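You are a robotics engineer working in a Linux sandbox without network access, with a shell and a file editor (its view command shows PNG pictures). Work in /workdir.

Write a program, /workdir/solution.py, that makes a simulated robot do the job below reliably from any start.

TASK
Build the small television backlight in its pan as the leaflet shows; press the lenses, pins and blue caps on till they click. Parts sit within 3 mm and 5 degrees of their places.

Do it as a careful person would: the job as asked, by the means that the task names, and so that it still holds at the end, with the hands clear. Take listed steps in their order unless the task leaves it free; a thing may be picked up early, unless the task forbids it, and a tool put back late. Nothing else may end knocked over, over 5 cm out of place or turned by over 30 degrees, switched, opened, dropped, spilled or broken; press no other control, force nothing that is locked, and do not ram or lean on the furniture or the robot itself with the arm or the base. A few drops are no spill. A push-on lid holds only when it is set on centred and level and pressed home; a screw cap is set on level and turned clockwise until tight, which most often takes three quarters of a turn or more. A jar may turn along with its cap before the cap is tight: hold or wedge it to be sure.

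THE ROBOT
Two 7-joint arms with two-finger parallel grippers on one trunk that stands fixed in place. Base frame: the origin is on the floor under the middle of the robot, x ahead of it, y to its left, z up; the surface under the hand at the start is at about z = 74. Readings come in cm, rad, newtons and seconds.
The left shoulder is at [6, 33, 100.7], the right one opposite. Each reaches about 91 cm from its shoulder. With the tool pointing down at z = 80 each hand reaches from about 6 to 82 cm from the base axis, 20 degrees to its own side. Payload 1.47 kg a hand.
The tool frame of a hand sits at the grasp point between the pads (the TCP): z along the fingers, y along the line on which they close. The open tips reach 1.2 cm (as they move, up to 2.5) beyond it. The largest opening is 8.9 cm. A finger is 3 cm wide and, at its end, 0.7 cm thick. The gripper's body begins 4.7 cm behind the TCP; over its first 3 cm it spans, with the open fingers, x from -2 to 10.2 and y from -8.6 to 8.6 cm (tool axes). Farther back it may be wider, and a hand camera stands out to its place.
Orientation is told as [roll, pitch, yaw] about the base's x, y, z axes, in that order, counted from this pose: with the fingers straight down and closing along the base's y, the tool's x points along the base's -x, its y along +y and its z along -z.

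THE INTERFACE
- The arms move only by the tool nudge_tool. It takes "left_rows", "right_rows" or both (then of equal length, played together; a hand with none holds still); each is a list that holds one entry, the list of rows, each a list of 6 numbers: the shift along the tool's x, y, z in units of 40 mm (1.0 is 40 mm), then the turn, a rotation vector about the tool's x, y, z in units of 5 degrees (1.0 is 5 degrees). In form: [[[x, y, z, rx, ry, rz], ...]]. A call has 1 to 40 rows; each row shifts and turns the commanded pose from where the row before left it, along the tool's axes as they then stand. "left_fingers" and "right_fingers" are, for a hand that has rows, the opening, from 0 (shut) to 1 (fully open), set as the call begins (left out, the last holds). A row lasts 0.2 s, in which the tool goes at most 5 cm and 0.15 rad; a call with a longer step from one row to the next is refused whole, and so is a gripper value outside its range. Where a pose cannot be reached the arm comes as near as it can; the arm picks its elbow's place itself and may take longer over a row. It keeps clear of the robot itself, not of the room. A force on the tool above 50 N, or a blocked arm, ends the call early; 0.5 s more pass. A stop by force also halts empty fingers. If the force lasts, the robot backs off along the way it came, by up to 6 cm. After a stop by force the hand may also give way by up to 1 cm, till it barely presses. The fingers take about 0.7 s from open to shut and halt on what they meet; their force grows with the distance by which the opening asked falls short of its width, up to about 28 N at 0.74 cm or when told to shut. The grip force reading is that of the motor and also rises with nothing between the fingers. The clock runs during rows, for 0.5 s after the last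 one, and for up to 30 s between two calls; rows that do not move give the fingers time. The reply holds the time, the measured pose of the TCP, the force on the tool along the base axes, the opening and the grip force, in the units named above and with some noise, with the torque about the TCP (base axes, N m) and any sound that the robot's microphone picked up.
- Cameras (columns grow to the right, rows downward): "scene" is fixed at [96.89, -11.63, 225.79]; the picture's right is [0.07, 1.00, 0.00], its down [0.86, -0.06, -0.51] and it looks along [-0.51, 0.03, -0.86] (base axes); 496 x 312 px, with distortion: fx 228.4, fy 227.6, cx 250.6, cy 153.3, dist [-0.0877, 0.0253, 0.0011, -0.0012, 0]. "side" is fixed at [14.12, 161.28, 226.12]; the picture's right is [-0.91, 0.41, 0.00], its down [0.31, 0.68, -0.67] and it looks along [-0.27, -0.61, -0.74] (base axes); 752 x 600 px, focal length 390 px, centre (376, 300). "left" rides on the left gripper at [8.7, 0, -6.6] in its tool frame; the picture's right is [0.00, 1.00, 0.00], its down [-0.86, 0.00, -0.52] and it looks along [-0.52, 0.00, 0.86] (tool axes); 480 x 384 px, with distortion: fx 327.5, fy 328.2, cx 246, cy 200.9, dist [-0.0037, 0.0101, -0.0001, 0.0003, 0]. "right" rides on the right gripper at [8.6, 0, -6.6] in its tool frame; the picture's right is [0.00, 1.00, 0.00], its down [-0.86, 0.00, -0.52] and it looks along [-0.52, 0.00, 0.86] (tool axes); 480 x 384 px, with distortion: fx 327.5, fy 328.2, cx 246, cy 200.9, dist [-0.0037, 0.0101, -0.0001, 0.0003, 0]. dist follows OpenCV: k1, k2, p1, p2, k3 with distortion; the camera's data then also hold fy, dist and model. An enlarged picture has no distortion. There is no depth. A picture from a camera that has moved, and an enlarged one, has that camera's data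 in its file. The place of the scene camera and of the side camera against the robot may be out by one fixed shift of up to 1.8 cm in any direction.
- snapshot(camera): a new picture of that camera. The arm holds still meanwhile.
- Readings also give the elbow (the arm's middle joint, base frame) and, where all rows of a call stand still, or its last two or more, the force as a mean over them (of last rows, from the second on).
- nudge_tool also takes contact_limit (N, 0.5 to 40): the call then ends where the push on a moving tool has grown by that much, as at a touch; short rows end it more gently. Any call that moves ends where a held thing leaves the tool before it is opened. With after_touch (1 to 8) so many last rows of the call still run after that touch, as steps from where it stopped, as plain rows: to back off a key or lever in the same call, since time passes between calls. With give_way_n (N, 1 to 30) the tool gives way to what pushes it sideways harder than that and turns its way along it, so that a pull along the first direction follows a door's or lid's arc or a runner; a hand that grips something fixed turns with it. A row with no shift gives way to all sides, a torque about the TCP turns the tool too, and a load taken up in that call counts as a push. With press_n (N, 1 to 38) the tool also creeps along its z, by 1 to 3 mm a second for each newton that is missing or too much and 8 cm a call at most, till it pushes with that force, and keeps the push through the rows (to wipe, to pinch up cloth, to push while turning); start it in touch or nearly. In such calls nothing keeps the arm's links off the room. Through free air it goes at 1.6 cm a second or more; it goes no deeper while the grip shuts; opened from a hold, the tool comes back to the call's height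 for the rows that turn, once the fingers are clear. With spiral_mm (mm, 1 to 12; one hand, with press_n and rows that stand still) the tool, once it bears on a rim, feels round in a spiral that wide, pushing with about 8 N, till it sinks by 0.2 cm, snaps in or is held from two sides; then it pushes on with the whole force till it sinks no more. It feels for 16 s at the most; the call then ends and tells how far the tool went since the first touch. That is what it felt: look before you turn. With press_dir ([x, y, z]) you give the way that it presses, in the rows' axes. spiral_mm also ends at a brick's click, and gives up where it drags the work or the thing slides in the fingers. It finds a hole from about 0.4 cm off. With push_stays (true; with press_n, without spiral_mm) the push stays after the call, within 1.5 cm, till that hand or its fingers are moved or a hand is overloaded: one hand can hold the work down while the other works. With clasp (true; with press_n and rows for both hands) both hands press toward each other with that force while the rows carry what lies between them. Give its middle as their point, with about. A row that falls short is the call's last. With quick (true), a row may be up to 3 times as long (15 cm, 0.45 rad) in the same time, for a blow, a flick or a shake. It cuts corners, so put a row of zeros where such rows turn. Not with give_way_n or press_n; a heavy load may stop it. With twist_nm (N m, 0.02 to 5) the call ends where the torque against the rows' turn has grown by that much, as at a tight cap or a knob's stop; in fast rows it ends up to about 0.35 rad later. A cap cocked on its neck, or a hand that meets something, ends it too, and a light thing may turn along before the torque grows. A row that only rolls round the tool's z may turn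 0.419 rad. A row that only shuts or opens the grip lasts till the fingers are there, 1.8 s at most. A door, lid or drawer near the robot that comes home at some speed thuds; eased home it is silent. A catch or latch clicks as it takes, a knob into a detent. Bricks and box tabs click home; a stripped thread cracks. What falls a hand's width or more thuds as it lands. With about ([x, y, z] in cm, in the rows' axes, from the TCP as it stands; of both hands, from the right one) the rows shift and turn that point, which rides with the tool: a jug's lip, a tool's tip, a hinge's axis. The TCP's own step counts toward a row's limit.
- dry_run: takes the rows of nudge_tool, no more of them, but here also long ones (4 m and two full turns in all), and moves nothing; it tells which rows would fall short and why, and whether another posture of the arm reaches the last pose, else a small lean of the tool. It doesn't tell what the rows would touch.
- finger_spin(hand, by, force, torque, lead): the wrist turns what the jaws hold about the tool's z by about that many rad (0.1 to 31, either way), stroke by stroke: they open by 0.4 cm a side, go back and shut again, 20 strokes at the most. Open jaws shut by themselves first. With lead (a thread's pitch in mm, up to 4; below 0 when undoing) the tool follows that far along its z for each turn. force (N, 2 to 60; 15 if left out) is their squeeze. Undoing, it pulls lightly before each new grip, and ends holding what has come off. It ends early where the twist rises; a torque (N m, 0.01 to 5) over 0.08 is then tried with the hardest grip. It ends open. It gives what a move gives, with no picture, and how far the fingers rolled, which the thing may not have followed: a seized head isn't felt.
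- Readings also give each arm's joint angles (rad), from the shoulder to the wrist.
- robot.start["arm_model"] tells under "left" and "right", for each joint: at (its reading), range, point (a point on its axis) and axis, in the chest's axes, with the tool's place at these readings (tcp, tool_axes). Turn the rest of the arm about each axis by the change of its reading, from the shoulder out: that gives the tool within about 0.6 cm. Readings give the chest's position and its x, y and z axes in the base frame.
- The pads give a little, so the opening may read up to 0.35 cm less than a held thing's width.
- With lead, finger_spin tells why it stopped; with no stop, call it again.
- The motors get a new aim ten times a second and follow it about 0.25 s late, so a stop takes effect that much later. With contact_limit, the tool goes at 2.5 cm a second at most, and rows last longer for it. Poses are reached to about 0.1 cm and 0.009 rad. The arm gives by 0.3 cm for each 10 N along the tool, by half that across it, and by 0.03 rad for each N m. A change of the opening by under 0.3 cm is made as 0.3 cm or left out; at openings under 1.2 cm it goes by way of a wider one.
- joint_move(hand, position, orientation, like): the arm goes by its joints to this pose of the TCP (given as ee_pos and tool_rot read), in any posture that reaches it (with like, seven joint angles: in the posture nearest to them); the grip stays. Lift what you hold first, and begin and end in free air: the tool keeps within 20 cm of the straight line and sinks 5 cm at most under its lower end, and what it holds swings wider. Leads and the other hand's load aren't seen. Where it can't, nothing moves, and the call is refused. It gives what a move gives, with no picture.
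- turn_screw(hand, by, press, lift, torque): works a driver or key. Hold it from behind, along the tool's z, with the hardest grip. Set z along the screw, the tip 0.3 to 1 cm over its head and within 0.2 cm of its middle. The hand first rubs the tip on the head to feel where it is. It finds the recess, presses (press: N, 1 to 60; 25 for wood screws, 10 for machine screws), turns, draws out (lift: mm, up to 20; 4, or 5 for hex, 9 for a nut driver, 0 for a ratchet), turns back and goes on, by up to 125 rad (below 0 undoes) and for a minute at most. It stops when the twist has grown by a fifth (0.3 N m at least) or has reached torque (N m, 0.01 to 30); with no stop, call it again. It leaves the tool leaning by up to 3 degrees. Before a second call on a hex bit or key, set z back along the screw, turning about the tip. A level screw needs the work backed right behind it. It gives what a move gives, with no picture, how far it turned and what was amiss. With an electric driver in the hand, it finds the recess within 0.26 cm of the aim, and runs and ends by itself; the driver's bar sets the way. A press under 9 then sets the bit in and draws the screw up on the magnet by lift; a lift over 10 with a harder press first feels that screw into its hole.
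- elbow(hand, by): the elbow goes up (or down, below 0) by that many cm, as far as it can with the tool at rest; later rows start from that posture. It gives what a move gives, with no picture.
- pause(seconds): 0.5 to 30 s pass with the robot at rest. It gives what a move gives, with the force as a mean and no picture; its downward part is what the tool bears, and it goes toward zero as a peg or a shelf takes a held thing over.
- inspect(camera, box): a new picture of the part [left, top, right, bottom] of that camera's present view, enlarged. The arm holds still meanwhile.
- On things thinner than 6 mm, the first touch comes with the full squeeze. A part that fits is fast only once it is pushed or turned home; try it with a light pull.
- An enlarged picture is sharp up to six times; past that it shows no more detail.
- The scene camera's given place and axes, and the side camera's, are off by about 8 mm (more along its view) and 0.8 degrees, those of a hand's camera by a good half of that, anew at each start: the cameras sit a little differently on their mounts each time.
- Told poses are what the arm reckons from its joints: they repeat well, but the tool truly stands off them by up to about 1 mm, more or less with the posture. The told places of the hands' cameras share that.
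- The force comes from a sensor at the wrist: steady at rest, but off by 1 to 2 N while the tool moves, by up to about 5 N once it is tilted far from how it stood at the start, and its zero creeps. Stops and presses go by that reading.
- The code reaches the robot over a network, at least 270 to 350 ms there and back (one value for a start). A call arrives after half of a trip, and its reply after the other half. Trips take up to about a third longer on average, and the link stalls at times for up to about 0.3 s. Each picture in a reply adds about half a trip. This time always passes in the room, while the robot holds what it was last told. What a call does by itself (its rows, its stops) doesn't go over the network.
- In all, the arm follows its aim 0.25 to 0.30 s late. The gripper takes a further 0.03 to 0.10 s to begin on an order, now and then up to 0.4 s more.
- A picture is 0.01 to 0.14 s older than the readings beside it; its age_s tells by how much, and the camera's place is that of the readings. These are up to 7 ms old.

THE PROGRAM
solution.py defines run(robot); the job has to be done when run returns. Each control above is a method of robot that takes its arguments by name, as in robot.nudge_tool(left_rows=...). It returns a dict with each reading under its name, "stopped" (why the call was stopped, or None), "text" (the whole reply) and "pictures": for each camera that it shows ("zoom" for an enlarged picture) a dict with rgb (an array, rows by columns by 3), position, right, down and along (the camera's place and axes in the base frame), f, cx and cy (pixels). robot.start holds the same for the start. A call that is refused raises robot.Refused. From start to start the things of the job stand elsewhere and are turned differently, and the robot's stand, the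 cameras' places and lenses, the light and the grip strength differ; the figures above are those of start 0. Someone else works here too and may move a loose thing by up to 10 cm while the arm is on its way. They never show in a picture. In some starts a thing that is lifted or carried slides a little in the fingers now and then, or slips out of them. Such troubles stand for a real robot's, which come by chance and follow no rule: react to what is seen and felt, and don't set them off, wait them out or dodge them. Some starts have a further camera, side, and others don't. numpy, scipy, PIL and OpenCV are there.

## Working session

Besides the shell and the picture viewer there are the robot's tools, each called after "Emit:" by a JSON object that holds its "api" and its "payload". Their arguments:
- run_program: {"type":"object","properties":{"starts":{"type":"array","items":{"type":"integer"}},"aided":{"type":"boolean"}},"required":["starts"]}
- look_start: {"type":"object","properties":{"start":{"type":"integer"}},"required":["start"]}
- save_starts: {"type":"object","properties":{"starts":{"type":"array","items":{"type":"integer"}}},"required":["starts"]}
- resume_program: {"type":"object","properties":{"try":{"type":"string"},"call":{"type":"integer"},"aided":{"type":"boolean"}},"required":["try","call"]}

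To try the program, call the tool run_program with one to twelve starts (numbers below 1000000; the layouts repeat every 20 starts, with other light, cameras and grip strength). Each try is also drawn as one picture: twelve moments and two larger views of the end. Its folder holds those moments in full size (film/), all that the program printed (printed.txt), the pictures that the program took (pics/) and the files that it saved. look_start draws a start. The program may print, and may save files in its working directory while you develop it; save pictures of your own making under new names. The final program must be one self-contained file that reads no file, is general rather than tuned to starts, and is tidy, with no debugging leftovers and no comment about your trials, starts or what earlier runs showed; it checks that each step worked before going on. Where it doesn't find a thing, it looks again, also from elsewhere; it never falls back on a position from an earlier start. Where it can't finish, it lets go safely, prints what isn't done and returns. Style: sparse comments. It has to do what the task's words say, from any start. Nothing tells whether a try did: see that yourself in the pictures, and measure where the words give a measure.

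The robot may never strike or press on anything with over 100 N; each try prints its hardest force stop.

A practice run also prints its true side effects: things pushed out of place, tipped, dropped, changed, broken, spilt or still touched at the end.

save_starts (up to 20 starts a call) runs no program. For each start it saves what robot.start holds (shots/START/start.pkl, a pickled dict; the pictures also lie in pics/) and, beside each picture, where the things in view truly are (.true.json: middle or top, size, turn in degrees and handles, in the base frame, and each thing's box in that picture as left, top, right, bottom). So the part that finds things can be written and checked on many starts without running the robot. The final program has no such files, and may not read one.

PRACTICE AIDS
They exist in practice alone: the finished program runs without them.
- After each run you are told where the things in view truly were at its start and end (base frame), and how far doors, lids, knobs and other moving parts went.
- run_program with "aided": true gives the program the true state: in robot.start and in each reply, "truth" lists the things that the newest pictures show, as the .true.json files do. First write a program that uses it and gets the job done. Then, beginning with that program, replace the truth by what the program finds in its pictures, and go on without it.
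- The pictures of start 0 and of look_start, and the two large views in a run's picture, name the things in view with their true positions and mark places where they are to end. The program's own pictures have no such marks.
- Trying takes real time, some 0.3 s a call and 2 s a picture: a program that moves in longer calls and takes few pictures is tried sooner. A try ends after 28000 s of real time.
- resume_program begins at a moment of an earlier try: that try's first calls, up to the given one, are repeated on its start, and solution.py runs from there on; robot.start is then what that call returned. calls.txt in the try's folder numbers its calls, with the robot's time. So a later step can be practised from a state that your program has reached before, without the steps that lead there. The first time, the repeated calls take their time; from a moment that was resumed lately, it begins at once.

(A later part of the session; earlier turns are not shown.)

```bash
cd /workdir && cat src/30_hand.py src/40_moves.py
```

```text
OPEN = 8.9


def tip_at(width):
    """How far the fingertips stand beyond the TCP at this opening."""
    return -2.85 + np.sqrt(5.4 ** 2 - (width / 2 - 0.95) ** 2)


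def hand_boxes(width):
    """The hand as boxes (low corner, high corner) in tool axes, the two finger plates first."""
    h, tip = width / 2, tip_at(width)
    halves = [((-1.5, h, tip - 4.0), (1.5, h + 0.76, tip)),
              ((-1.0, h, tip - 4.5), (1.0, h + 1.3, tip - 1.1)),
              ((-1.6, h, tip - 5.5), (1.6, h + 2.4, tip - 3.2)),
              ((-1.8, h, -5.5), (1.8, 5.5 + 0.35 * width, tip - 5.2))]
    boxes = [box for a, b in halves for box in ((a, b), ((a[0], -b[1], a[2]), (b[0], -a[1], b[2])))]
    boxes += [((-2.2, -6.0, -8.0), (2.2, 6.0, -4.7)), ((2.2, -4.6, -10.0), (10.4, 4.6, -4.7)),
              ((-4.0, -5.5, -24.0), (4.0, 5.5, -8.0))]
    return [(np.array(a, float), np.array(b, float)) for a, b in boxes]


@functools.lru_cache(None)
def hand_points(shut, wide):
    """Points on the hand while it closes from wide to shut: those near the fingertips, and the others."""
    boxes = hand_boxes(wide)
    tip = (tip_at(shut) + tip_at(wide)) / 2
    near = np.vstack([box_points(vec(-1.5, shut / 2 + 0.13, tip - 2.5), vec(1.5, wide / 2 + 0.76, tip), 0.22),
                      box_points(boxes[2][0] + (0, 0.76, 1.4), boxes[2][1], 0.3),
                      box_points(vec(-0.4, wide / 2 + 0.76, tip - 1.1), vec(0.4, wide / 2 + 1.2, tip - 0.75), 0.3)])
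    return np.vstack([near, near * vec(1, -1, 1)]), np.vstack([box_points(a, b, 1.1) for a, b in boxes[4:]])


def open_fingers():
    h, tip = 4.44, 1.27
    one = np.vstack([line((1.5, h + 0.753, tip - 1.7), (1.5, h + 0.753, tip - 0.4), -1, step=0.16),
                     line((1.4, h + 0.62, tip - 0.12), (1.4, h + 0.28, tip - 0.12), -1, step=0.06),
                     line((0.9, h + 0.046, tip - 0.12), (-0.9, h + 0.046, tip - 0.12), -1, step=0.18),
                     line((-1.45, h - 0.007, tip - 0.7), (-1.45, h - 0.007, tip - 2.8), -1, step=0.2)])
    return Shape(one, one * vec(1, -1, 1, 1, -1, 1, -1, 1, 1, 1))


def attitude(rot):
    """The (az, tilt, roll) that aim turns into these axes."""
    az, tilt, roll = Rotation.from_matrix(rot @ np.diag([1.0, -1.0, -1.0])).as_euler("ZYX", degrees=True)
    return vec(az, -tilt, roll)


class Setback(Exception):
    """A step didn't work; the part is taken up afresh."""


class Cramped(Setback):
    """The fingers can't get at the part as it lies."""


class Lost(Setback):
    """The part has to be looked for."""

    def __init__(self, thing, why):
        super().__init__(why)
        self.thing = thing


class Arm:
    def __init__(self, robot, side):
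        self.robot, self.side = robot, side
        self.sign = 1 if side == "left" else -1
        self.shoulder = vec(*robot.start["chest position"]) + robot.start["arm_model"][side]["point"][0]
        self.clicked = self.dropped = False
        self.read(robot.start)
        self.goal = self.at
        self.asked = OPEN
        self.lens = View(robot.start["pictures"][side])
        self.mount = self.at.inv() @ self.lens.told
        self.fix, self.calibrated = Pose(), False
        self.load = self.hold = self.grasp = self.origin = None
        self.unreached = []

    def read(self, reply):
        value = lambda name: np.array(reply[f"{self.side}_{name}"], float)
        rot = Rotation.from_euler("xyz", value("tool_rot")).as_matrix() @ np.diag([-1.0, 1.0, -1.0])
        self.at = Pose(value("ee_pos"), rot)
        self.width, self.force, self.joints = float(value("grip_width")), value("force"), value("joint angles")
        self.reply = reply
        self.dropped |= "left the tool" in (reply.get("stopped") or "")
        self.clicked |= any(row.startswith("heard") and ("snap" in row or "click" in row) for row in reply["text"].splitlines())

    @property
    def eye(self):
        return self.mount @ self.fix

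    def bearing(self, p):
        return heading(p - self.shoulder)

    def posture(self, p, rot):
        """For many tool poses, with the elbow up: the reach to spare, the wrist's place, its bend and its twist."""
        z, dot = rot[:, :, 2], lambda a, b: np.sum(a * b, axis=1, keepdims=True)
        hub = p - 24.68 * z
        fore = unit(hub - self.shoulder)
        for k in range(3):
            ahead = unit(fore - dot(fore, z) * z)
            d = hub - 7.6 * ahead - self.shoulder
            span = np.sqrt(dot(d, d))
            slack = 64.89 - span[:, 0] if k == 0 else slack
            along = np.clip((span ** 2 + 29.76 ** 2 - 35.12 ** 2) / (2 * span), -29.76, 29.76)
            fore = unit(d - along * d / span - np.sqrt(29.76 ** 2 - along ** 2) * unit(UP - d * d[:, 2:] / span ** 2))
        bend = np.degrees(np.arccos(np.clip(dot(fore, z)[:, 0], -1, 1)))
        twist = np.degrees(np.arctan2(dot(ahead, rot[:, :, 1]), dot(ahead, rot[:, :, 0]))[:, 0])
        return slack, self.shoulder + d, bend, twist

    def strain(self, p, rot):
        """How awkward each of these tool poses is; infinite where the arm can't take it."""
        slack, _, bend, twist = self.posture(p, rot)
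        cost = (twist / 110) ** 4 + 0.4 * np.maximum(4 - slack, 0) + 0.08 * np.maximum(22 - bend, 0)
        for pose in self.unreached:
            cost += 8 * np.exp(-np.linalg.norm(p - pose.p, axis=1) / 25 - np.linalg.norm(rot - pose.R, axis=(1, 2)) ** 2)
        return np.where((slack > 0.8) & (np.abs(twist) < 145), cost, np.inf)

    def clearance(self, heights, tool, shut, wide):
        """By how much the hand stands clear above everything at this pose."""
        near, far = hand_points(round(shut, 1), round(wide, 1))
        gap = heights.gap(tool(near))
        if gap < -2.5:
            return gap
        wrist = self.posture(tool.p[None], tool.R[None])[1] + disc(5.0, -5.5)[::151]
        return min(gap, heights.gap(tool(far), True) - 0.3, heights.gap(wrist, True) - 1.0)

    def play(self, poses, width=None, rest=0, **options):
        """Runs the tool through the poses, one a row; returns whether it got to the end."""
        if width is not None:
            self.asked = width
            options[f"{self.side}_fingers"] = float(np.clip(width / OPEN, 0, 1))
        poses = list(poses) + [poses[-1] if poses else self.goal] * rest
        for k in range(0, len(poses), 40):
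            part = poses[k:k + 40]
            steps = [a.inv() @ b for a, b in zip([self.goal] + part, part)]
            rows = [np.r_[step.p / 4, np.degrees(rotvec_of(step.R)) / 5].tolist() for step in steps]
            self.read(self.robot.nudge_tool(**{f"{self.side}_rows": [rows]}, **options))
            self.goal = part[-1]
            if self.reply["stopped"] or "press_n" in options or "out of reach" in self.reply["text"]:
                self.goal = self.at
                return False
        if norm(self.at.p - self.goal.p) > 0.3 and norm(self.force) < 3.5:
            self.goal = self.at
        return True

    def path(self, start, end, step=4.0, pivot=None):
        """Poses from start to end; the pivot (tool axes) goes straight and the wrist turns its safe way round."""
        pivot = vec(0, 0, 2.5) if pivot is None else pivot
        a, b = attitude(start.R), attitude(end.R)
        for angles, pose in ((a, start), (b, end)):
            bearing = self.bearing(pose.p)
            angles[0] = bearing + wrap(angles[0] - bearing)
        p, q = start(pivot), end(pivot)
        n = int(max(1, np.ceil(norm(q - p) / step), np.ceil(np.abs(b - a).sum() / 7.5)))
        rots = [(t, aim(*(a + t * (b - a)))) for t in np.arange(1, n + 1) / n]
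        return [Pose(p + t * (q - p) - rot @ pivot, rot) for t, rot in rots]

    def move(self, *poses, step=4.0, pivot=None, **options):
        ends = (self.goal,) + poses
        return self.play([p for a, b in zip(ends, poses) for p in self.path(a, b, step, pivot)], **options)

    def settle(self, pose, points, tolerance):
        """Takes out what the arm falls short of the pose by, as felt at these points of the tool."""
        point = points.mean(0)
        for gain in (0.9, 0.7, 0.5, 0.5):
            miss, twist = pose(point) - self.at(point), rotvec_of(pose.R @ self.at.R.T)
            misses = np.abs(pose(points) - self.at(points)).max(0)
            if norm(miss) > 1.0 or norm(misses[:2]) < tolerance and misses[2] < 0.15:
                break
            rot = turn(gain * twist) @ self.goal.R
            self.play([Pose(self.goal(point) + gain * miss - rot @ point, rot)])

    def lower(self, depth, step, limit, sway=0.0):
        """Goes down, circling by the sway, till the depth or a touch; returns whether it touched."""
        n = max(1, int(np.ceil(depth / step)))
        start = self.goal
        rows = [start.shifted(rot_z(50 * k) @ EX * sway * min(1, k / 3, (n - k) / 3) - depth * k / n * UP) for k in range(1, n + 1)]
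        return not self.play(rows, contact_limit=limit)

    @property
    def down(self):
        """The way to push for an upright force; its slant makes up for the one at which the arm gives."""
        return unit(-UP - 0.36 * unit(flat(self.at.p - self.shoulder)))

    def press(self, force, rows, poses=(), **options):
        self.play(poses, rest=rows, press_n=force, press_dir=(self.down @ self.goal.R).tolist(), **options)

    def circle(self, radius):
        """Circles ever wider under a light push, so that a peg and its hole find each other."""
        start = self.goal
        self.press(2.5, 2, [start.shifted(rot_z(60 * k) @ EX * radius * min(1, k / 14, (24 - k) / 3)) for k in range(1, 25)])

    def click(self):
        self.press(30, 5)
        print("      pressed", self.force, self.at.p)  # DEV
        self.press(1.5, 4)

    def rise(self, height, step=1.0):
        self.move(self.goal.shifted(height * UP), step=step)

    def grip(self, width):
        self.play([], width=width, rest=3 + int(abs(width - self.width) / 2.5))

    def take(self, thing, grasp):
        self.load, self.hold, self.grasp = thing, self.at.inv() @ thing.pose, grasp
        self.origin, self.held_width, self.dropped = self.at, self.width, False

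    def release(self, spare):
        self.load = None
        self.grip(self.width + spare)

    def check_load(self):
        if self.load and (self.dropped or self.width < min(self.held_width, self.grasp.width) - 0.45):
            thing, self.load = self.load, None
            thing.pose = self.at @ self.hold
            raise Lost(thing, "it slipped out of the fingers")

    def is_at(self, pose):
        return norm(self.at.p - pose.p) < 0.7 and norm(rotvec_of(self.at.R @ pose.R.T)) < 0.05

    def unwind(self, pose):
        """Goes to the pose by the joints, with the elbow up and the wrist untwisted."""
        bearing = self.bearing(pose.p)
        twist = wrap(attitude(pose.R)[0] - bearing)
        like = [-self.sign * np.radians(bearing), 0.2, 0.0, 2.0, 0.0, 0.8, self.sign * np.radians(twist)]
        rpy = Rotation.from_matrix(pose.R @ np.diag([-1.0, 1.0, -1.0])).as_euler("xyz")
        self.read(self.robot.joint_move(hand=self.side, position=pose.p.tolist(), orientation=rpy.tolist(),
                                        like=[float(v) for v in like]))
        self.goal = self.at

    def picture(self, points=None, margin=0.0):
        """A new view, enlarged about the points if there are any."""
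        if points is None:
            pic = self.robot.snapshot(camera=self.side)["pictures"][self.side]
        else:
            lens = self.lens
            q = (self.at @ self.eye).inv()(np.reshape(points, (-1, 3)))
            uv, pad = lens.pixels(q), margin * lens.f[0] / max(q[:, 2].min(), 5)
            size = lens.size * np.clip(np.max((np.ptp(uv, axis=0) + 2 * pad) / lens.size), 1 / 6, 1)
            low = np.clip((uv.min(0) + uv.max(0) - size) / 2, 0, lens.size - size)
            box = [int(round(v)) for v in (*low, *(low + size))]
            pic = self.robot.inspect(camera=self.side, box=box)["pictures"]["zoom"]
        view = View(pic, self.fix)
        view.tool = view.told @ self.mount.inv()
        self.mask(view)
        return view

    def mask(self, view):
        view.hidden[:] = 0
        for low, high in hand_boxes(self.width)[:8]:
            view.cover((view.pose @ self.eye.inv())(box_points(low - 0.02, high + 0.02, 9.0)))

    def calibrate(self, views):
        """Finds how the camera truly sits from the outline of the open fingers in these views."""
        fingers = open_fingers()
        for view in views:
            view.hidden[:] = 0
        scene = lambda x: [(v, (self.mount @ Pose().stepped(x)).inv(), fingers) for v in views[:4]]
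        x, traces = align(scene, [0.35, 0.35, 0.7, 0.008, 0.008, 0.008], (1.8, 0.4, 0.15, 0.1), 3000)
        score = support(traces)[0]
        if score > 0.55:
            self.fix, self.calibrated = Pose().stepped(x), True
        for view in views:
            view.pose = view.told @ self.fix
            self.mask(view)

    def facing(self, point, az, tilt, distance, low=0.0):
        """The tool pose from which the camera sees the point at this distance, low degrees under its middle."""
        rot = aim(az, tilt)
        ray = self.eye.R @ vec(0, np.sin(np.radians(low)), np.cos(np.radians(low)))
        return Pose(point - rot @ (self.eye.p + distance * ray), rot)
SWEEPS = [[(76, 30), (50, 30), (50, 6), (76, 6), (76, -12), (50, -12), (50, -34), (76, -34), (76, -56), (50, -56)],
          [(82, 42), (62, 42), (44, 42), (44, 18), (63, 18), (84, 18), (83, -3), (63, -3), (44, -3), (44, -24),
           (63, -24), (84, -24), (84, -45), (63, -45), (44, -45), (55, -66), (76, -66)]]


class Crew:
    """The two arms over the bench: getting about and looking."""

    def __init__(self, robot):
        self.robot = robot
        self.arms = [Arm(robot, "left"), Arm(robot, "right")]
        self.bench = Bench(74.0)
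        self.busy = None

    def nearest(self, point):
        return min(self.arms, key=lambda arm: norm(flat(point - arm.shoulder)))

    def rest_pose(self, arm):
        return Pose((55, 58 * arm.sign, self.bench.table + 21), aim(20 * arm.sign, 15))

    def park(self):
        arm, self.busy = self.busy, None
        if arm and not self.cross(arm, self.rest_pose(arm)):
            self.untangle(arm)

    def untangle(self, arm):
        """Brings the joints back to the middle of their range, by way of a pose with the upper arm upright."""
        rest = self.rest_pose(arm)
        self.cross(arm, rest.shifted(vec(-6, -3 * arm.sign, 1)), margin=4.0)
        arm.rise(max(0.0, self.bench.table + 18 - arm.goal.p[2]), 2.0)
        try:
            arm.unwind(rest)
        except self.robot.Refused:
            print(f"the {arm.side} arm keeps its posture")

    def cross(self, arm, goal, width=None, margin=1.6):
        """Takes the hand and its load up, across and down, clear of everything; returns whether it got there."""
        heights = self.bench.heights(arm.load)
        wide = max(arm.width, width or 0)
        near, far = hand_points(round(wide, 1), round(wide, 1))
        gaps = []
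        for pose in [arm.goal] + arm.path(arm.goal, goal, 2.0):
            gaps += [heights.gap(pose(near[::3]), True), heights.gap(pose(far), True)]
            if arm.load:
                gaps.append(heights.gap((pose @ arm.hold)(arm.load.kind.underside), True))
        lift = max(0.0, margin - min(gaps)) * UP
        start = arm.goal.shifted(lift)
        if wide > arm.width + 3 and gaps[0] < 4:
            arm.move(start.shifted(2 * UP), step=2.0)
        rise = arm.path(arm.goal, start, 1.5) + [start] if start.p[2] > arm.goal.p[2] + 0.2 else []
        arm.play(rise + arm.path(start, goal.shifted(lift), 3.0 if arm.load else 4.5), width=width)
        arm.check_load()
        if norm(flat(arm.at.p - goal.p)) > 1.5 or norm(rotvec_of(arm.at.R @ goal.R.T)) > 0.15:
            return False
        if norm(arm.goal.p - goal.p) > 0.01:
            arm.move(goal, step=1.5)
            arm.check_load()
        return arm.is_at(goal)

    def travel(self, arm, goal, width=None):
        if self.busy is not arm:
            self.park()
        self.busy = arm
        if goal.p[2] < self.bench.table + 15 and (abs(arm.joints[2]) > 1.9 or abs(arm.joints[4]) > 2.4) and not arm.load:
            print("      untangle", arm.joints)  # DEV
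            self.untangle(arm)
        if not self.cross(arm, goal, width):
            print("      fell short", arm.at.p - goal.p, arm.joints)  # DEV
            self.untangle(arm)
            if not self.cross(arm, goal, width, 2.5):
                arm.unreached.append(goal)
                raise Setback("the arm can't get there")

    def overview(self, places, distance=32):
        """A view from above of each place."""
        views = {arm: [] for arm in self.arms}
        for x, y in places:
            point = vec(x, y, self.bench.table)
            arm = self.nearest(point)
            tries = [arm.facing(point, az, tilt, distance) for az, tilt in ((0, 31), (arm.bearing(point), 38), (arm.bearing(point), 50))]
            pose = next((p for p, cost in zip(tries, arm.strain(*stack(tries))) if cost < 1.5), tries[-1])
            if self.busy is not arm:
                self.park()
            self.busy = arm
            if not self.cross(arm, pose, OPEN) and norm(arm.at.p - pose.p) > 5:
                self.untangle(arm)
                self.cross(arm, pose, OPEN)
            views[arm].append(arm.picture())
        for arm, own in views.items():
            if own and not arm.calibrated:
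                arm.calibrate(own)
        return [view for own in views.values() for view in own]

    def survey(self):
        for arm in self.arms:
            arm.unwind(Pose((44, 47 * arm.sign, self.bench.table + 24), aim(0, 25)))
        bench, views = self.bench, []
        for sweep in SWEEPS:
            views += self.overview(sweep)
            for kind in COUNTS:
                if kind is LENS:
                    bench.chart(views)
                bench.find(views, kind)
            if not any(bench.missing(kind) for kind in (PAN, STRIP, REFLECTOR, DIFFUSER, FRAME)):
                break
        bench.chart(views)

    def search(self, kind, about=None):
        """Looks for parts of this kind, first about a point and then all over the bench; returns whether any turned up."""
        bench, views, known = self.bench, [], len(self.bench.all(kind))
        nearby, misled = [], 0
        if about is not None:
            misled = bench.failures(kind, about, 16.0)
            middle = vec(np.clip(about[0], 48, 80), about[1], 0)
            nearby = [[(middle + rot_z(az + 50 * misled) @ (5.5 * EX))[:2] for az in (120, 0, -120)]]
        for sweep in nearby + SWEEPS:
            close = len(sweep) == 3 and kind.round
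            fresh = self.overview(sweep, 25 if close else 32)
            views += fresh
            bench.find(views, kind, True, about, 0.46 if sweep is SWEEPS[-1] else 0.5 + 0.035 * misled * close)
            print("   search", kind.name, [(t.pose.p.round(1), round(t.pose.score, 2)) for t in bench.all(kind)[known:]])  # DEV
            for thing in bench.all(kind)[known:]:
                thing.lost_at = about
            if len(bench.all(kind)) > known:
                bench.chart(fresh)
                return True
        return False
```

```bash
cd /workdir && cat src/42_measure.py src/25_heights.py src/24_parts.py
```

```text
def has_hole(views, pose):
    """Whether the end of a cap that shows best is its open one, and which end that is (0 or 1)."""
    ends = [(view, end) for view in views for end in (0, 1)]
    view, end = max(ends, key=lambda e: (2 * e[1] - 1) * pose.axis @ unit(e[0].pose.p - pose.p))
    inner, outer = [tint([view], pose(ring(0, 0, 1.19 * end, r)[:, :3]), vec(0.2, 0.4, 0.4)) for r in (0.17, 0.48)]
    return np.isfinite(inner + outer).any() and np.nanmedian(outer) - np.nanmean(inner) > 0.15, end


def remeasure(thing, heights, doubt=0.0):
    """The thing's pose in its close views, or None if it isn't where it was; doubt lets a poorer match pass."""
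    kind, views, pose = thing.kind, thing.views, thing.pose
    if kind.round:
        return remeasure_round(views, kind, pose, heights, doubt)
    if kind is STRIP:
        return remeasure_strip(views, pose, heights)
    found = fit(views, kind.shape, pose, (0.5, 0.5, 0.1, 0.5, 0.5, 2), (1.0, 0.4, 0.15, 0.1))
    print("      large", round(found.score, 2), found.p, angle(found.axis, UP))  # DEV
    found = levelled(views, kind, kind.shape, found, heights)
    return found if found.score > 0.45 else None


def bearing_height(heights, kind, pose):
    """The height of what a round part rests on."""
    points = pose(exposed(kind, pose.R).solid[::9])
    levels = np.percentile(heights.at(points), (25, 50, 75), method="nearest")
    return float(min(levels, key=lambda z: abs(z - points[:, 2].min())))


def remeasure_round(views, kind, pose, heights, doubt):
    middle = pose(exposed(kind, pose.R).middle)
    for view in views:
        view.hidden |= heights.shade(view, middle[2] + 0.45)
    shown = lambda view: np.mean(view.holds(view.project(pose(kind.solid[::9]))))
    views = [view for view in sorted(views[::-1], key=lambda v: -round(shown(v), 1)) if shown(view) > 0.4] or views
    views = [heights.without_edges(view) if kind is LENS else view for view in views]
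    found = None
    for shift in np.vstack([np.zeros(3), ring(0, 0, 0, 0.7, n=6)[:, :3], ring(0, 0, 0, 1.5, n=8)[:, :3]]):
        if found is None or found.score < (0.62 if norm(shift) < 1 else 0.52):
            other = fit_round(views, kind, middle + shift, bearing_height(heights, kind, pose.shifted(shift)), pose)
            other.score -= unlikely(heights, other(kind.middle)) * (kind is LENS)
            found = other if found is None or other.score > found.score else found
    lean = min(RESTS[kind], key=lambda rest: abs(rest[0] - angle(found.axis, UP)))[0]
    rested = resting(kind, rot_z(heading(found.axis)) @ rot_y(lean), found(kind.middle), bearing_height(heights, kind, found))
    rested = fit(views, exposed(kind, rested.R).shape, rested, (0.1, 0.1, 0.03, 0, 0, 5), (0.2, 0.1), 120)
    rested.score = likeness(views, kind, rested) - unlikely(heights, rested(kind.middle)) * (kind is LENS)
    print("      round", round(found.score, 2), round(angle(found.axis, UP)), round(rested.score, 2), found(kind.middle), rested(kind.middle))  # DEV
    found = rested if rested.score > found.score - 0.04 else found
    if found.score < (0.5 - 0.4 * doubt if kind is LENS else 0.48 - doubt):
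        return None
    if kind is CAP:
        hole, end = has_hole(views, found)
        if hole == bool(end):
            return overturned(found, Pose(1.19 * UP, rot_x(180)))
    return found


def remeasure_strip(views, pose, heights):
    for view in views:
        view.hidden |= heights.shade(view, pose(STRIP.hull)[:, 2].max() + 0.2)
    pose = pose if pose.axis[2] > 0 else overturned(pose)
    starts = [pose] + [Pose(pose.p + dz * UP, aim_strip(pose) @ rot_x(roll)) for dz in (-0.6, 0, 0.6) for roll in (-25, 0, 25)]
    starts += [pose @ Pose(u * EX) for u in (-1.2, 1.2)]
    fits = [fit(views, STRIP_FRONT, start, (0.3, 0.3, 0.3, 7, 7, 2), (0.6, 0.3, 0.15, 0.08), 300) for start in starts]
    found = max(fits, key=lambda f: f.score + 0.1 * lit(views, f))
    print("      strip", round(found.score, 2), lit(views, found), found.p, angle(found.axis, UP))  # DEV
    if shows_back(views, found):
        found = fit(views, STRIP_BACK, found, (0.1, 0.1, 0.2, 5, 2, 1), (0.3, 0.15, 0.08), 300)
        print("      back", round(found.score, 2), found.p, angle(found.axis, UP))  # DEV
        return grounded(overturned(levelled(views, STRIP, STRIP_BACK, found, heights, 0.14)), heights) if found.score > 0.5 else None
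    found = levelled(views, STRIP, STRIP_FRONT, found, heights)
    return grounded(found, heights) if found.score > (0.72, 0.5, 0.35)[lit(views, found)] else None


def grounded(pose, heights):
    """A strip's pose, lowered a little so that it bears on what is under it."""
    points = pose(STRIP.outside)
    gaps = points[:, 2] - heights.at(points)
    gaps = np.sort(gaps[gaps > -0.35])
    if len(gaps) > 50 and gaps[4] < 0.45:
        print("      grounded", round(gaps[4], 2))  # DEV
        pose.p[2] -= max(gaps[4], min(0.0, points[:, 2].min() - heights.z.min()))
    return pose


def levelled(views, kind, shape, pose, heights, gap=0.0):
    """The pose lying level, this gap over what is under it, if that suits the views about as well."""
    bases = set(gap + np.percentile(heights.at(pose(kind.underside)), (20, 60, 94), method="nearest"))
    fits = [fit(views, shape, lying(*pose.p[:2], z, pose.yaw), (0.2, 0.2, 0, 0, 0, 1), (0.5, 0.2, 0.08), 300)
            for z in bases if abs(z - pose.p[2]) < 0.7]
    best = max(fits, key=lambda f: f.score, default=pose)
    print("      level", round(best.score, 2), best.p)  # DEV
    if best.score > pose.score - 0.08:
        return best
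    if angle(pose.axis, UP) < 4 and abs(best.p[2] - pose.p[2]) < 0.25:
        pose.p[2], pose.R = best.p[2], rot_z(pose.yaw)
    return pose


def aim_strip(pose):
    """The strip's axes without its roll about its length."""
    along = pose.R[:, 0]
    return rot_z(heading(along)) @ rot_y(angle(along, UP) - 90)


def landmarks(bench):
    """The edges by which the pan is placed, as far as it is built."""
    fitted = lambda kind: [t for t in bench.all(kind) if t.seat is not None]
    if fitted(FRAME):
        return Shape(moved(FRAME.shape.rows, fitted(FRAME)[0].seat))
    if fitted(DIFFUSER):
        return Shape(moved(DIFFUSER.shape.rows, fitted(DIFFUSER)[0].seat))
    if fitted(REFLECTOR):
        return Shape(loop(oblong(11.27, 7.27), RIM), *[ring(u, v, SOCKET, 0.21, -1, 16) for u, v in SOCKETS])
    covered = [t.seat.p[0] for t in fitted(STRIP)]
    return Shape(RIM_EDGES, BED_EDGES[[all(abs(u - c) > 1.2 for c in covered) for u in BED_EDGES[:, 0]]])


def shroud(view, kind, pose):
    """Leaves out of the view what the part hides."""
    bars = [((-11.4, v - 0.8), (11.4, v + 0.8)) for v in (-6.6, 6.6)] + [((u - 0.8, -7.4), (u + 0.8, 7.4)) for u in (-10.6, 10.6)]
    plates = [((-11.1, -7.1), (11.1, 7.1)), ((-13.3, -1.2), (13.3, 1.2))]
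    low, high = kind.hull.min(0), kind.hull.max(0)
    for a, b in {FRAME: bars, DIFFUSER: plates}.get(kind, [(low[:2], high[:2])]):
        points = pose(box_points(vec(*a, low[2]), vec(*b, high[2]), 1.0))
        ahead = points[(points - view.pose.p) @ view.pose.axis > 1.0]
        if len(ahead):
            view.cover(ahead)


def measure_hold(view, kind, hold):
    """How the part sits in the hand: as it was taken, unless another pose suits the view clearly better."""
    wide = {LENS: (0.3, 0.04, 0.05, 0, 0, 0), STRIP: (0.4, 0.15, 0.4, 4, 8, 3)}.get(kind, (0.3, 0.04, 0.3, 1, 10, 1) if kind.round else (0.4, 0.3, 0.3, 3, 3, 2))
    held = kind.shape
    if kind is STRIP:
        held = STRIP_FRONT if (view.tool @ hold).axis[2] > 0 else Shape(moved(STRIP_BACK.rows, OVERTURN))
    elif kind in (LENS, CAP):
        held = Shape(held.edges((view.tool @ hold).inv()(view.pose.p)))
    loose = fit([view], held, hold, wide, (0.7, 0.35, 0.15, 0.07), axes=view.tool)
    level = Pose(view.tool.p)
    start = level.inv() @ view.tool @ hold
    firm = fit([view], held, start, (0.1, 0.1, 0, 0, 0, 0 if kind.round else 1), (0.3, 0.15, 0.07), axes=level)
    print("      hold firm %.2f" % firm.score, firm.p - start.p, round(wrap(firm.yaw - start.yaw), 2), "loose %.2f" % loose.score, view.tool.R @ (loose.p - hold.p), np.degrees(rotvec_of(loose.R @ hold.R.T)))  # DEV
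    return loose if loose.score > firm.score + 0.09 else view.tool.inv() @ level @ firm


def measure_pan(views, bench, turning=1.0):
    leeway = (0.3, 0.3, 0.05, 0.1 * turning, 0.1 * turning, turning)
    return fit(views, landmarks(bench), bench.pan.pose, leeway, (0.9, 0.4, 0.2, 0.1))


def measure_seat(view, bench, kind, seat):
    """The seat as placed by what lies right at it."""
    if kind is LENS:
        strip = min((t.seat for t in bench.all(STRIP)), key=lambda s: norm(s.p - (bench.pan.pose.inv() @ seat).p))
        marks = moved(STRIP.shape.rows, seat.inv() @ bench.pan.pose @ strip)
        marks = np.vstack([marks[np.abs(marks[:, 1]) < 3], ring(0, 0, 0.1, 0.245, 0, 30)])
    elif kind is PIN:
        marks = ring(0, 0, 0, 0.21, -1, 24)
    else:
        return seat
    found = fit([view], Shape(marks), seat, (0.08, 0.08, 0, 0, 0, 0), (0.25, 0.1))
    print("      seat %.2f" % found.score, found.p - seat.p)  # DEV
    return found if found.score > 0.4 else seat
AREA = (vec(30.0, -82.0), vec(100.0, 56.0))
CELL = 0.1


def grid(step, z):
    x, y = np.meshgrid(*[a + step * np.arange(round((b - a) / step)) for a, b in zip(*AREA)], indexing="ij")
    return np.stack([x, y, np.full_like(x, z)], -1)


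def cells(points):
    last = np.round((AREA[1] - AREA[0]) / CELL) - 1
    k = np.clip(np.round((np.asarray(points)[..., :2] - AREA[0]) / CELL), 0, last).astype(int)
    return k[..., 0], k[..., 1]


def swell(field, radius):
    return cv2.dilate(field, cv2.getStructuringElement(cv2.MORPH_ELLIPSE, (2 * int(round(radius / CELL)) + 1,) * 2))


class Thing:
    def __init__(self, kind, pose):
        self.kind, self.pose = kind, pose
        self.seat = None
        self.views, self.missed, self.stops, self.tries = [], [], [], 0
        self.measured = self.cramped = False
        self.lost_at = None

    @property
    def middle(self):
        return self.pose(self.kind.middle)


class Heights:
    """How high things stand over each spot of the bench."""

    def __init__(self, ground, things):
        self.z, self.things = ground.copy(), things
        for thing in things:
            points = thing.pose(thing.kind.solid)
            tops = np.maximum(points[:, 2], ground[cells(points)] + 0.08)
            np.maximum.at(self.z, cells(points), tops.astype(np.float32))
        self.close, self.wide = swell(self.z, 0.1), swell(self.z, 0.7)

    def at(self, points):
        return self.z[cells(points)]

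    def gap(self, points, wide=False):
        return float(np.min(points[:, 2] - (self.wide if wide else self.close)[cells(points)]))

    def in_sight(self, points, eye):
        """The share of the points that nothing hides from the eye."""
        ways = (eye - points) / (eye[2] - points[:, 2:])
        trail = points[:, None] + ways[:, None] * np.arange(0.3, 4.6, 0.15)[:, None]
        return float(np.mean(np.all(trail[..., 2] > self.at(trail), axis=1)))

    def without_edges(self, view):
        """The view, less the edges that belong to the known things."""
        view = copy.copy(view)
        view.hidden = view.hidden.copy()
        for thing in self.things:
            rows = thing.kind.shape.edges(thing.pose.inv()(view.pose.p))
            rows = moved(np.vstack([rows, *CREASES.get(thing.kind, ())]), thing.pose)
            rows = rows[unit(rows[:, :3] - view.pose.p) @ view.pose.axis > 0.6]
            if len(rows):
                width = max(1, round(0.24 * view.f[0] / np.median(np.linalg.norm(rows[:, :3] - view.pose.p, axis=1))))
                ends = np.stack([view.project(rows[:, :3] + half * rows[:, 3:6]) for half in (-0.17, 0.17)], 1)
                cv2.polylines(view.hidden, np.round(ends).astype(np.int32), False, 1, width)
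        return view

    def shade(self, view, table):
        """The pixels of a view that show something standing on the bench."""
        h, w = view.rgb.shape[:2]
        rays = view.rays(np.stack(np.meshgrid(np.arange(0.5, w, 2), np.arange(0.5, h, 2)), -1))
        mask = np.zeros(rays.shape[:2], bool)
        for z in table + vec(0.04, 0.7, 1.2, 1.7, 2.15, 2.65, 3.7, 4.6):
            mask |= self.close[cells(view.pose.p + rays * (z - view.pose.p[2]) / np.minimum(rays[..., 2:], -1e-3))] >= z
        return cv2.resize(cv2.dilate(mask.astype(np.uint8), np.ones((2, 2), np.uint8)), (w, h)) > 0
FLOOR, BED, SOCKET, RIM, POST_TOP = 0.3, 0.55, 0.8, 2.7, 4.7
BEDS = (-6.4, 0.0, 6.4)
LEDS = [(u, v) for u in BEDS for v in (-2.7, 2.7)]
PEGS = [(u, v) for u in BEDS for v in (-4.5, 4.5)]
SOCKETS = [(-3.2, 0.0), (3.2, 0.0)]
POSTS = [(u, v) for u in (-10.6, 10.6) for v in (-6.6, 6.6)]
STANDS = [(u, v) for u in (-10.0, -6.0, -2.0) for v in (-2.5, 2.5)]


def slab(a, b, z, x=0.0, y=0.0):
    """Points that cover a level oblong."""
    u, v = np.meshgrid(np.linspace(-a, a, int(a / 0.035) + 2), np.linspace(-b, b, int(b / 0.035) + 2))
    return np.c_[u.ravel() + x, v.ravel() + y, np.zeros(u.size) + z]


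@functools.lru_cache(None)
def disc(r, z, x=0.0, y=0.0):
    points = slab(r, r, z)
    return points[np.hypot(points[:, 0], points[:, 1]) <= r] + (x, y, 0)


def border(a, b, width, z):
    points = slab(a, b, z)
    return points[(np.abs(points[:, 0]) >= a - width) | (np.abs(points[:, 1]) >= b - width)]


def spun(profile):
    heights = np.arange(profile[0][1], profile[-1][1] + 0.01, 0.06)
    radii = np.interp(heights, [z + 1e-4 * k for k, (_, z) in enumerate(profile)], [r for r, _ in profile])
    return np.vstack([disc(r + 0.02, z) for r, z in zip(radii, heights)])


def walls(corners, low, high):
    """The outline that upright walls show; what they bound lies to the left of the way round the corners."""
    rows = []
    for a, b in zip(corners, corners[1:] + corners[:1]):
        out = unit(np.cross(vec(*b, 0) - vec(*a, 0), UP))
        rows += [line((*a, high), (*b, high), 0, -out), line((*a, low), (*b, low), 0, out)]
    return np.vstack(rows)


class Kind:
    """A kind of thing: its edges, points that cover it, and the height at which it is searched for."""

    def __init__(self, name, shape, solid, level=0.0, period=180):
        self.name, self.shape, self.solid, self.level, self.period = name, shape, np.vstack(solid), level, period
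        self.hull = box_points(self.solid.min(0) * vec(1, 1, 0) + min(0, self.solid[:, 2].min()) * UP, self.solid.max(0), 99)
        self.middle = self.hull.mean(0)
        self.round = isinstance(shape, Revolved)
        rows = shape.rows[:, :3]
        rows = rows if self.round else np.vstack([rows, self.solid[::max(7, len(self.solid) // 300)]])
        self.underside = rows if self.round else rows * vec(1, 1, 0)
        self.outside = np.vstack([rows, self.underside])


def round_kind(name, profile, plain=False):
    return Kind(name, Revolved(profile, plain), [spun(profile)], profile[-1][1] / 2)


def reflector_solid():
    points = slab(9.87, 5.87, 0)
    inside = np.minimum(9.87 - np.abs(points[:, 0]), 5.87 - np.abs(points[:, 1]))
    points[:, 2] = np.clip(2.0 - 2.05 * inside, 0.1, 1.78)
    return points


def diffuser_outline():
    half = [(-10.3, -7.12), (10.3, -7.12), (10.3, -6.3), (11.12, -6.3), (11.12, -1.22), (13.32, -1.22),
            (13.32, 1.22), (11.12, 1.22), (11.12, 6.3), (10.3, 6.3)]
    return half + [(-x, -y) for x, y in half]


RIM_EDGES = np.vstack([loop(oblong(11.27, 7.27), RIM - 0.01), loop(oblong(10.01, 6.01), RIM - 0.01, -1)])
BED_EDGES = np.vstack([loop(oblong(0.51, 5.0, u), BED - 0.01) for u in BEDS]
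                      + [ring(u, v, SOCKET, 0.21, -1, 8) for u, v in SOCKETS])
PAN = Kind("pan", Shape(RIM_EDGES, BED_EDGES),
           [slab(10, 6, FLOOR), border(11.3, 7.3, 1.3, RIM)] + [slab(0.5, 5.0, BED, u) for u in BEDS]
           + [disc(0.6, SOCKET, *p) for p in SOCKETS] + [disc(0.18, 1.1, *p) for p in PEGS]
           + [disc(0.27, POST_TOP, *p) for p in POSTS], RIM)
STRIP = Kind("strip", Shape(loop(oblong(5.096, 0.896), 0.16, step=0.25),
                            *[ring(u, 0, 0.16, 0.23, -1, 8) for u in (-4.5, 4.5)],
                            *[ring(u, 0, 0.17, 0.21, 0, 8) for u in (-1.2, 1.2)],
                            *[ring(u, 0, 0.2, 0.245, 0, 8) for u in (-2.7, 2.7)]),
             [slab(5.1, 0.9, 0.16), disc(0.25, 0.3, -2.7), disc(0.25, 0.3, 2.7)], 0.8)
REFLECTOR = Kind("reflector", Shape(loop(oblong(9.87, 5.87), 1.77),
                                    *[ring(u, v, 0.11, 1.01, 0, 20) for u, v in LEDS],
                                    *[ring(u, v, 0.11, 0.35, -1, 8) for u, v in PEGS],
                                    *[ring(u, v, 0.11, 0.31, -1, 8) for u, v in SOCKETS]),
                 [reflector_solid()], 1.77)
DIFFUSER = Kind("diffuser", Shape(loop(diffuser_outline(), 0.15, step=0.25)),
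                [slab(11.1, 6.3, 0.2), slab(10.3, 7.1, 0.2), slab(13.3, 1.2, 0.2)], 2.15)
BLOCK = Kind("block under the diffuser", DIFFUSER.shape, [slab(9.5, 5.5, 0.0)])
FRAME = Kind("frame", Shape(walls(oblong(11.4, 7.4), 0.01, 0.88), walls(oblong(9.8, 5.8)[::-1], 0.01, 0.88),
                            *[ring(u, v, 0.88, 0.3, -1, 10) for u, v in POSTS]), [border(11.4, 7.4, 1.6, 0.9)], 0.87)
BOARD = Kind("peg board", Shape(loop(oblong(12.46, 4.97), 0.78), *[ring(2.0, v, 1.1, 0.65, -1, 12) for v in (-2.5, 2.5)],
                                *[ring(u, v, 0.96, 0.2, -1, 5) for u in (6.0, 10.0) for v in (-2.5, 2.5)]),
             [slab(12.5, 5, 0.8)] + [disc(0.65, 1.4, *p) for p in STANDS + [(2.0, -2.5), (2.0, 2.5)]]
             + [disc(0.2, 1.5, u, v) for u in (6.0, 10.0) for v in (-2.5, 2.5)], 0.8, 360)
REST = Kind("strip rest", Shape(loop(oblong(7.96, 4.96), 0.72), *[loop(oblong(7.46, 0.36, 0, v), 1.52) for v in (-4.0, 4.0)]),
            [slab(8, 5, 0.8)] + [slab(7.5, 0.37, 1.6, 0, v) for v in (-4.0, 4.0)], 0.8)
CORNERS = [(u, v) for u in (-1, 1) for v in (-1, 1)]
CREASES = {PAN: [loop(oblong(10, 6), FLOOR), loop(oblong(11.27, 7.27), 0)]
           + [ring(u, v, z, 0.58) for u, v in SOCKETS for z in (FLOOR, SOCKET)]
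           + [ring(u, v, z, 0.24, n=6) for u, v in POSTS for z in np.arange(RIM, POST_TOP + 0.1, 0.25)]
           + [line((10 * u, 6 * v, FLOOR), (10 * u, 6 * v, RIM)) for u, v in CORNERS],
           REFLECTOR: [loop(oblong(8.94, 4.94), 0.1), loop(oblong(9.05, 5.05), 0.0)]
           + [line((8.94 * u, 4.94 * v, 0.1), (9.87 * u, 5.87 * v, 1.78)) for u, v in CORNERS]}
LENS_PROFILE = [(0.88, 0.0), (0.88, 0.6), (0.72, 0.79)]
LENS = Kind("lens", Clear(LENS_PROFILE, [(0.88, 0.6, 0), (0.88, 0.0, 0), (0.38, 0.03, 1), (0.29, 0.23, 1)],
                          [(0.88, 0.6, 0), (0.88, 0.0, 0), (0.48, 0.85, 1), (0.32, 0.1, 1)]), [spun(LENS_PROFILE)], 0.4)
CAP = round_kind("cap", [(0.65, 0.0), (0.65, 1.08), (0.54, 1.19)], plain=True)
PIN_PROFILE = [(0.096, -0.48), (0.2, -0.33), (0.2, 0.0), (0.7, 0.0), (0.7, 0.13), (0.42, 0.13), (0.42, 1.07),
               (0.39, 1.07), (0.07, 1.72)]
PIN, PIN_HEAD, PIN_FOOT = [round_kind("pin", part) for part in (PIN_PROFILE, PIN_PROFILE[3:], PIN_PROFILE[:5])]
STRIP_FRONT = Shape(STRIP.shape.rows * vec(1, 1, 1, 1, 1, 1, 0, 1, 1, 1))
STRIP_BACK = Shape(STRIP_FRONT.rows[:-32])
OVERTURN = Pose(0.16 * UP, rot_x(180))


def exposed(kind, rot):
    """What shows of a part: an upright pin hangs in a gap by its flange."""
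    if kind is PIN and abs(rot[2, 2]) > 0.97:
        return PIN_HEAD if rot[2, 2] > 0 else PIN_FOOT
    return kind
```

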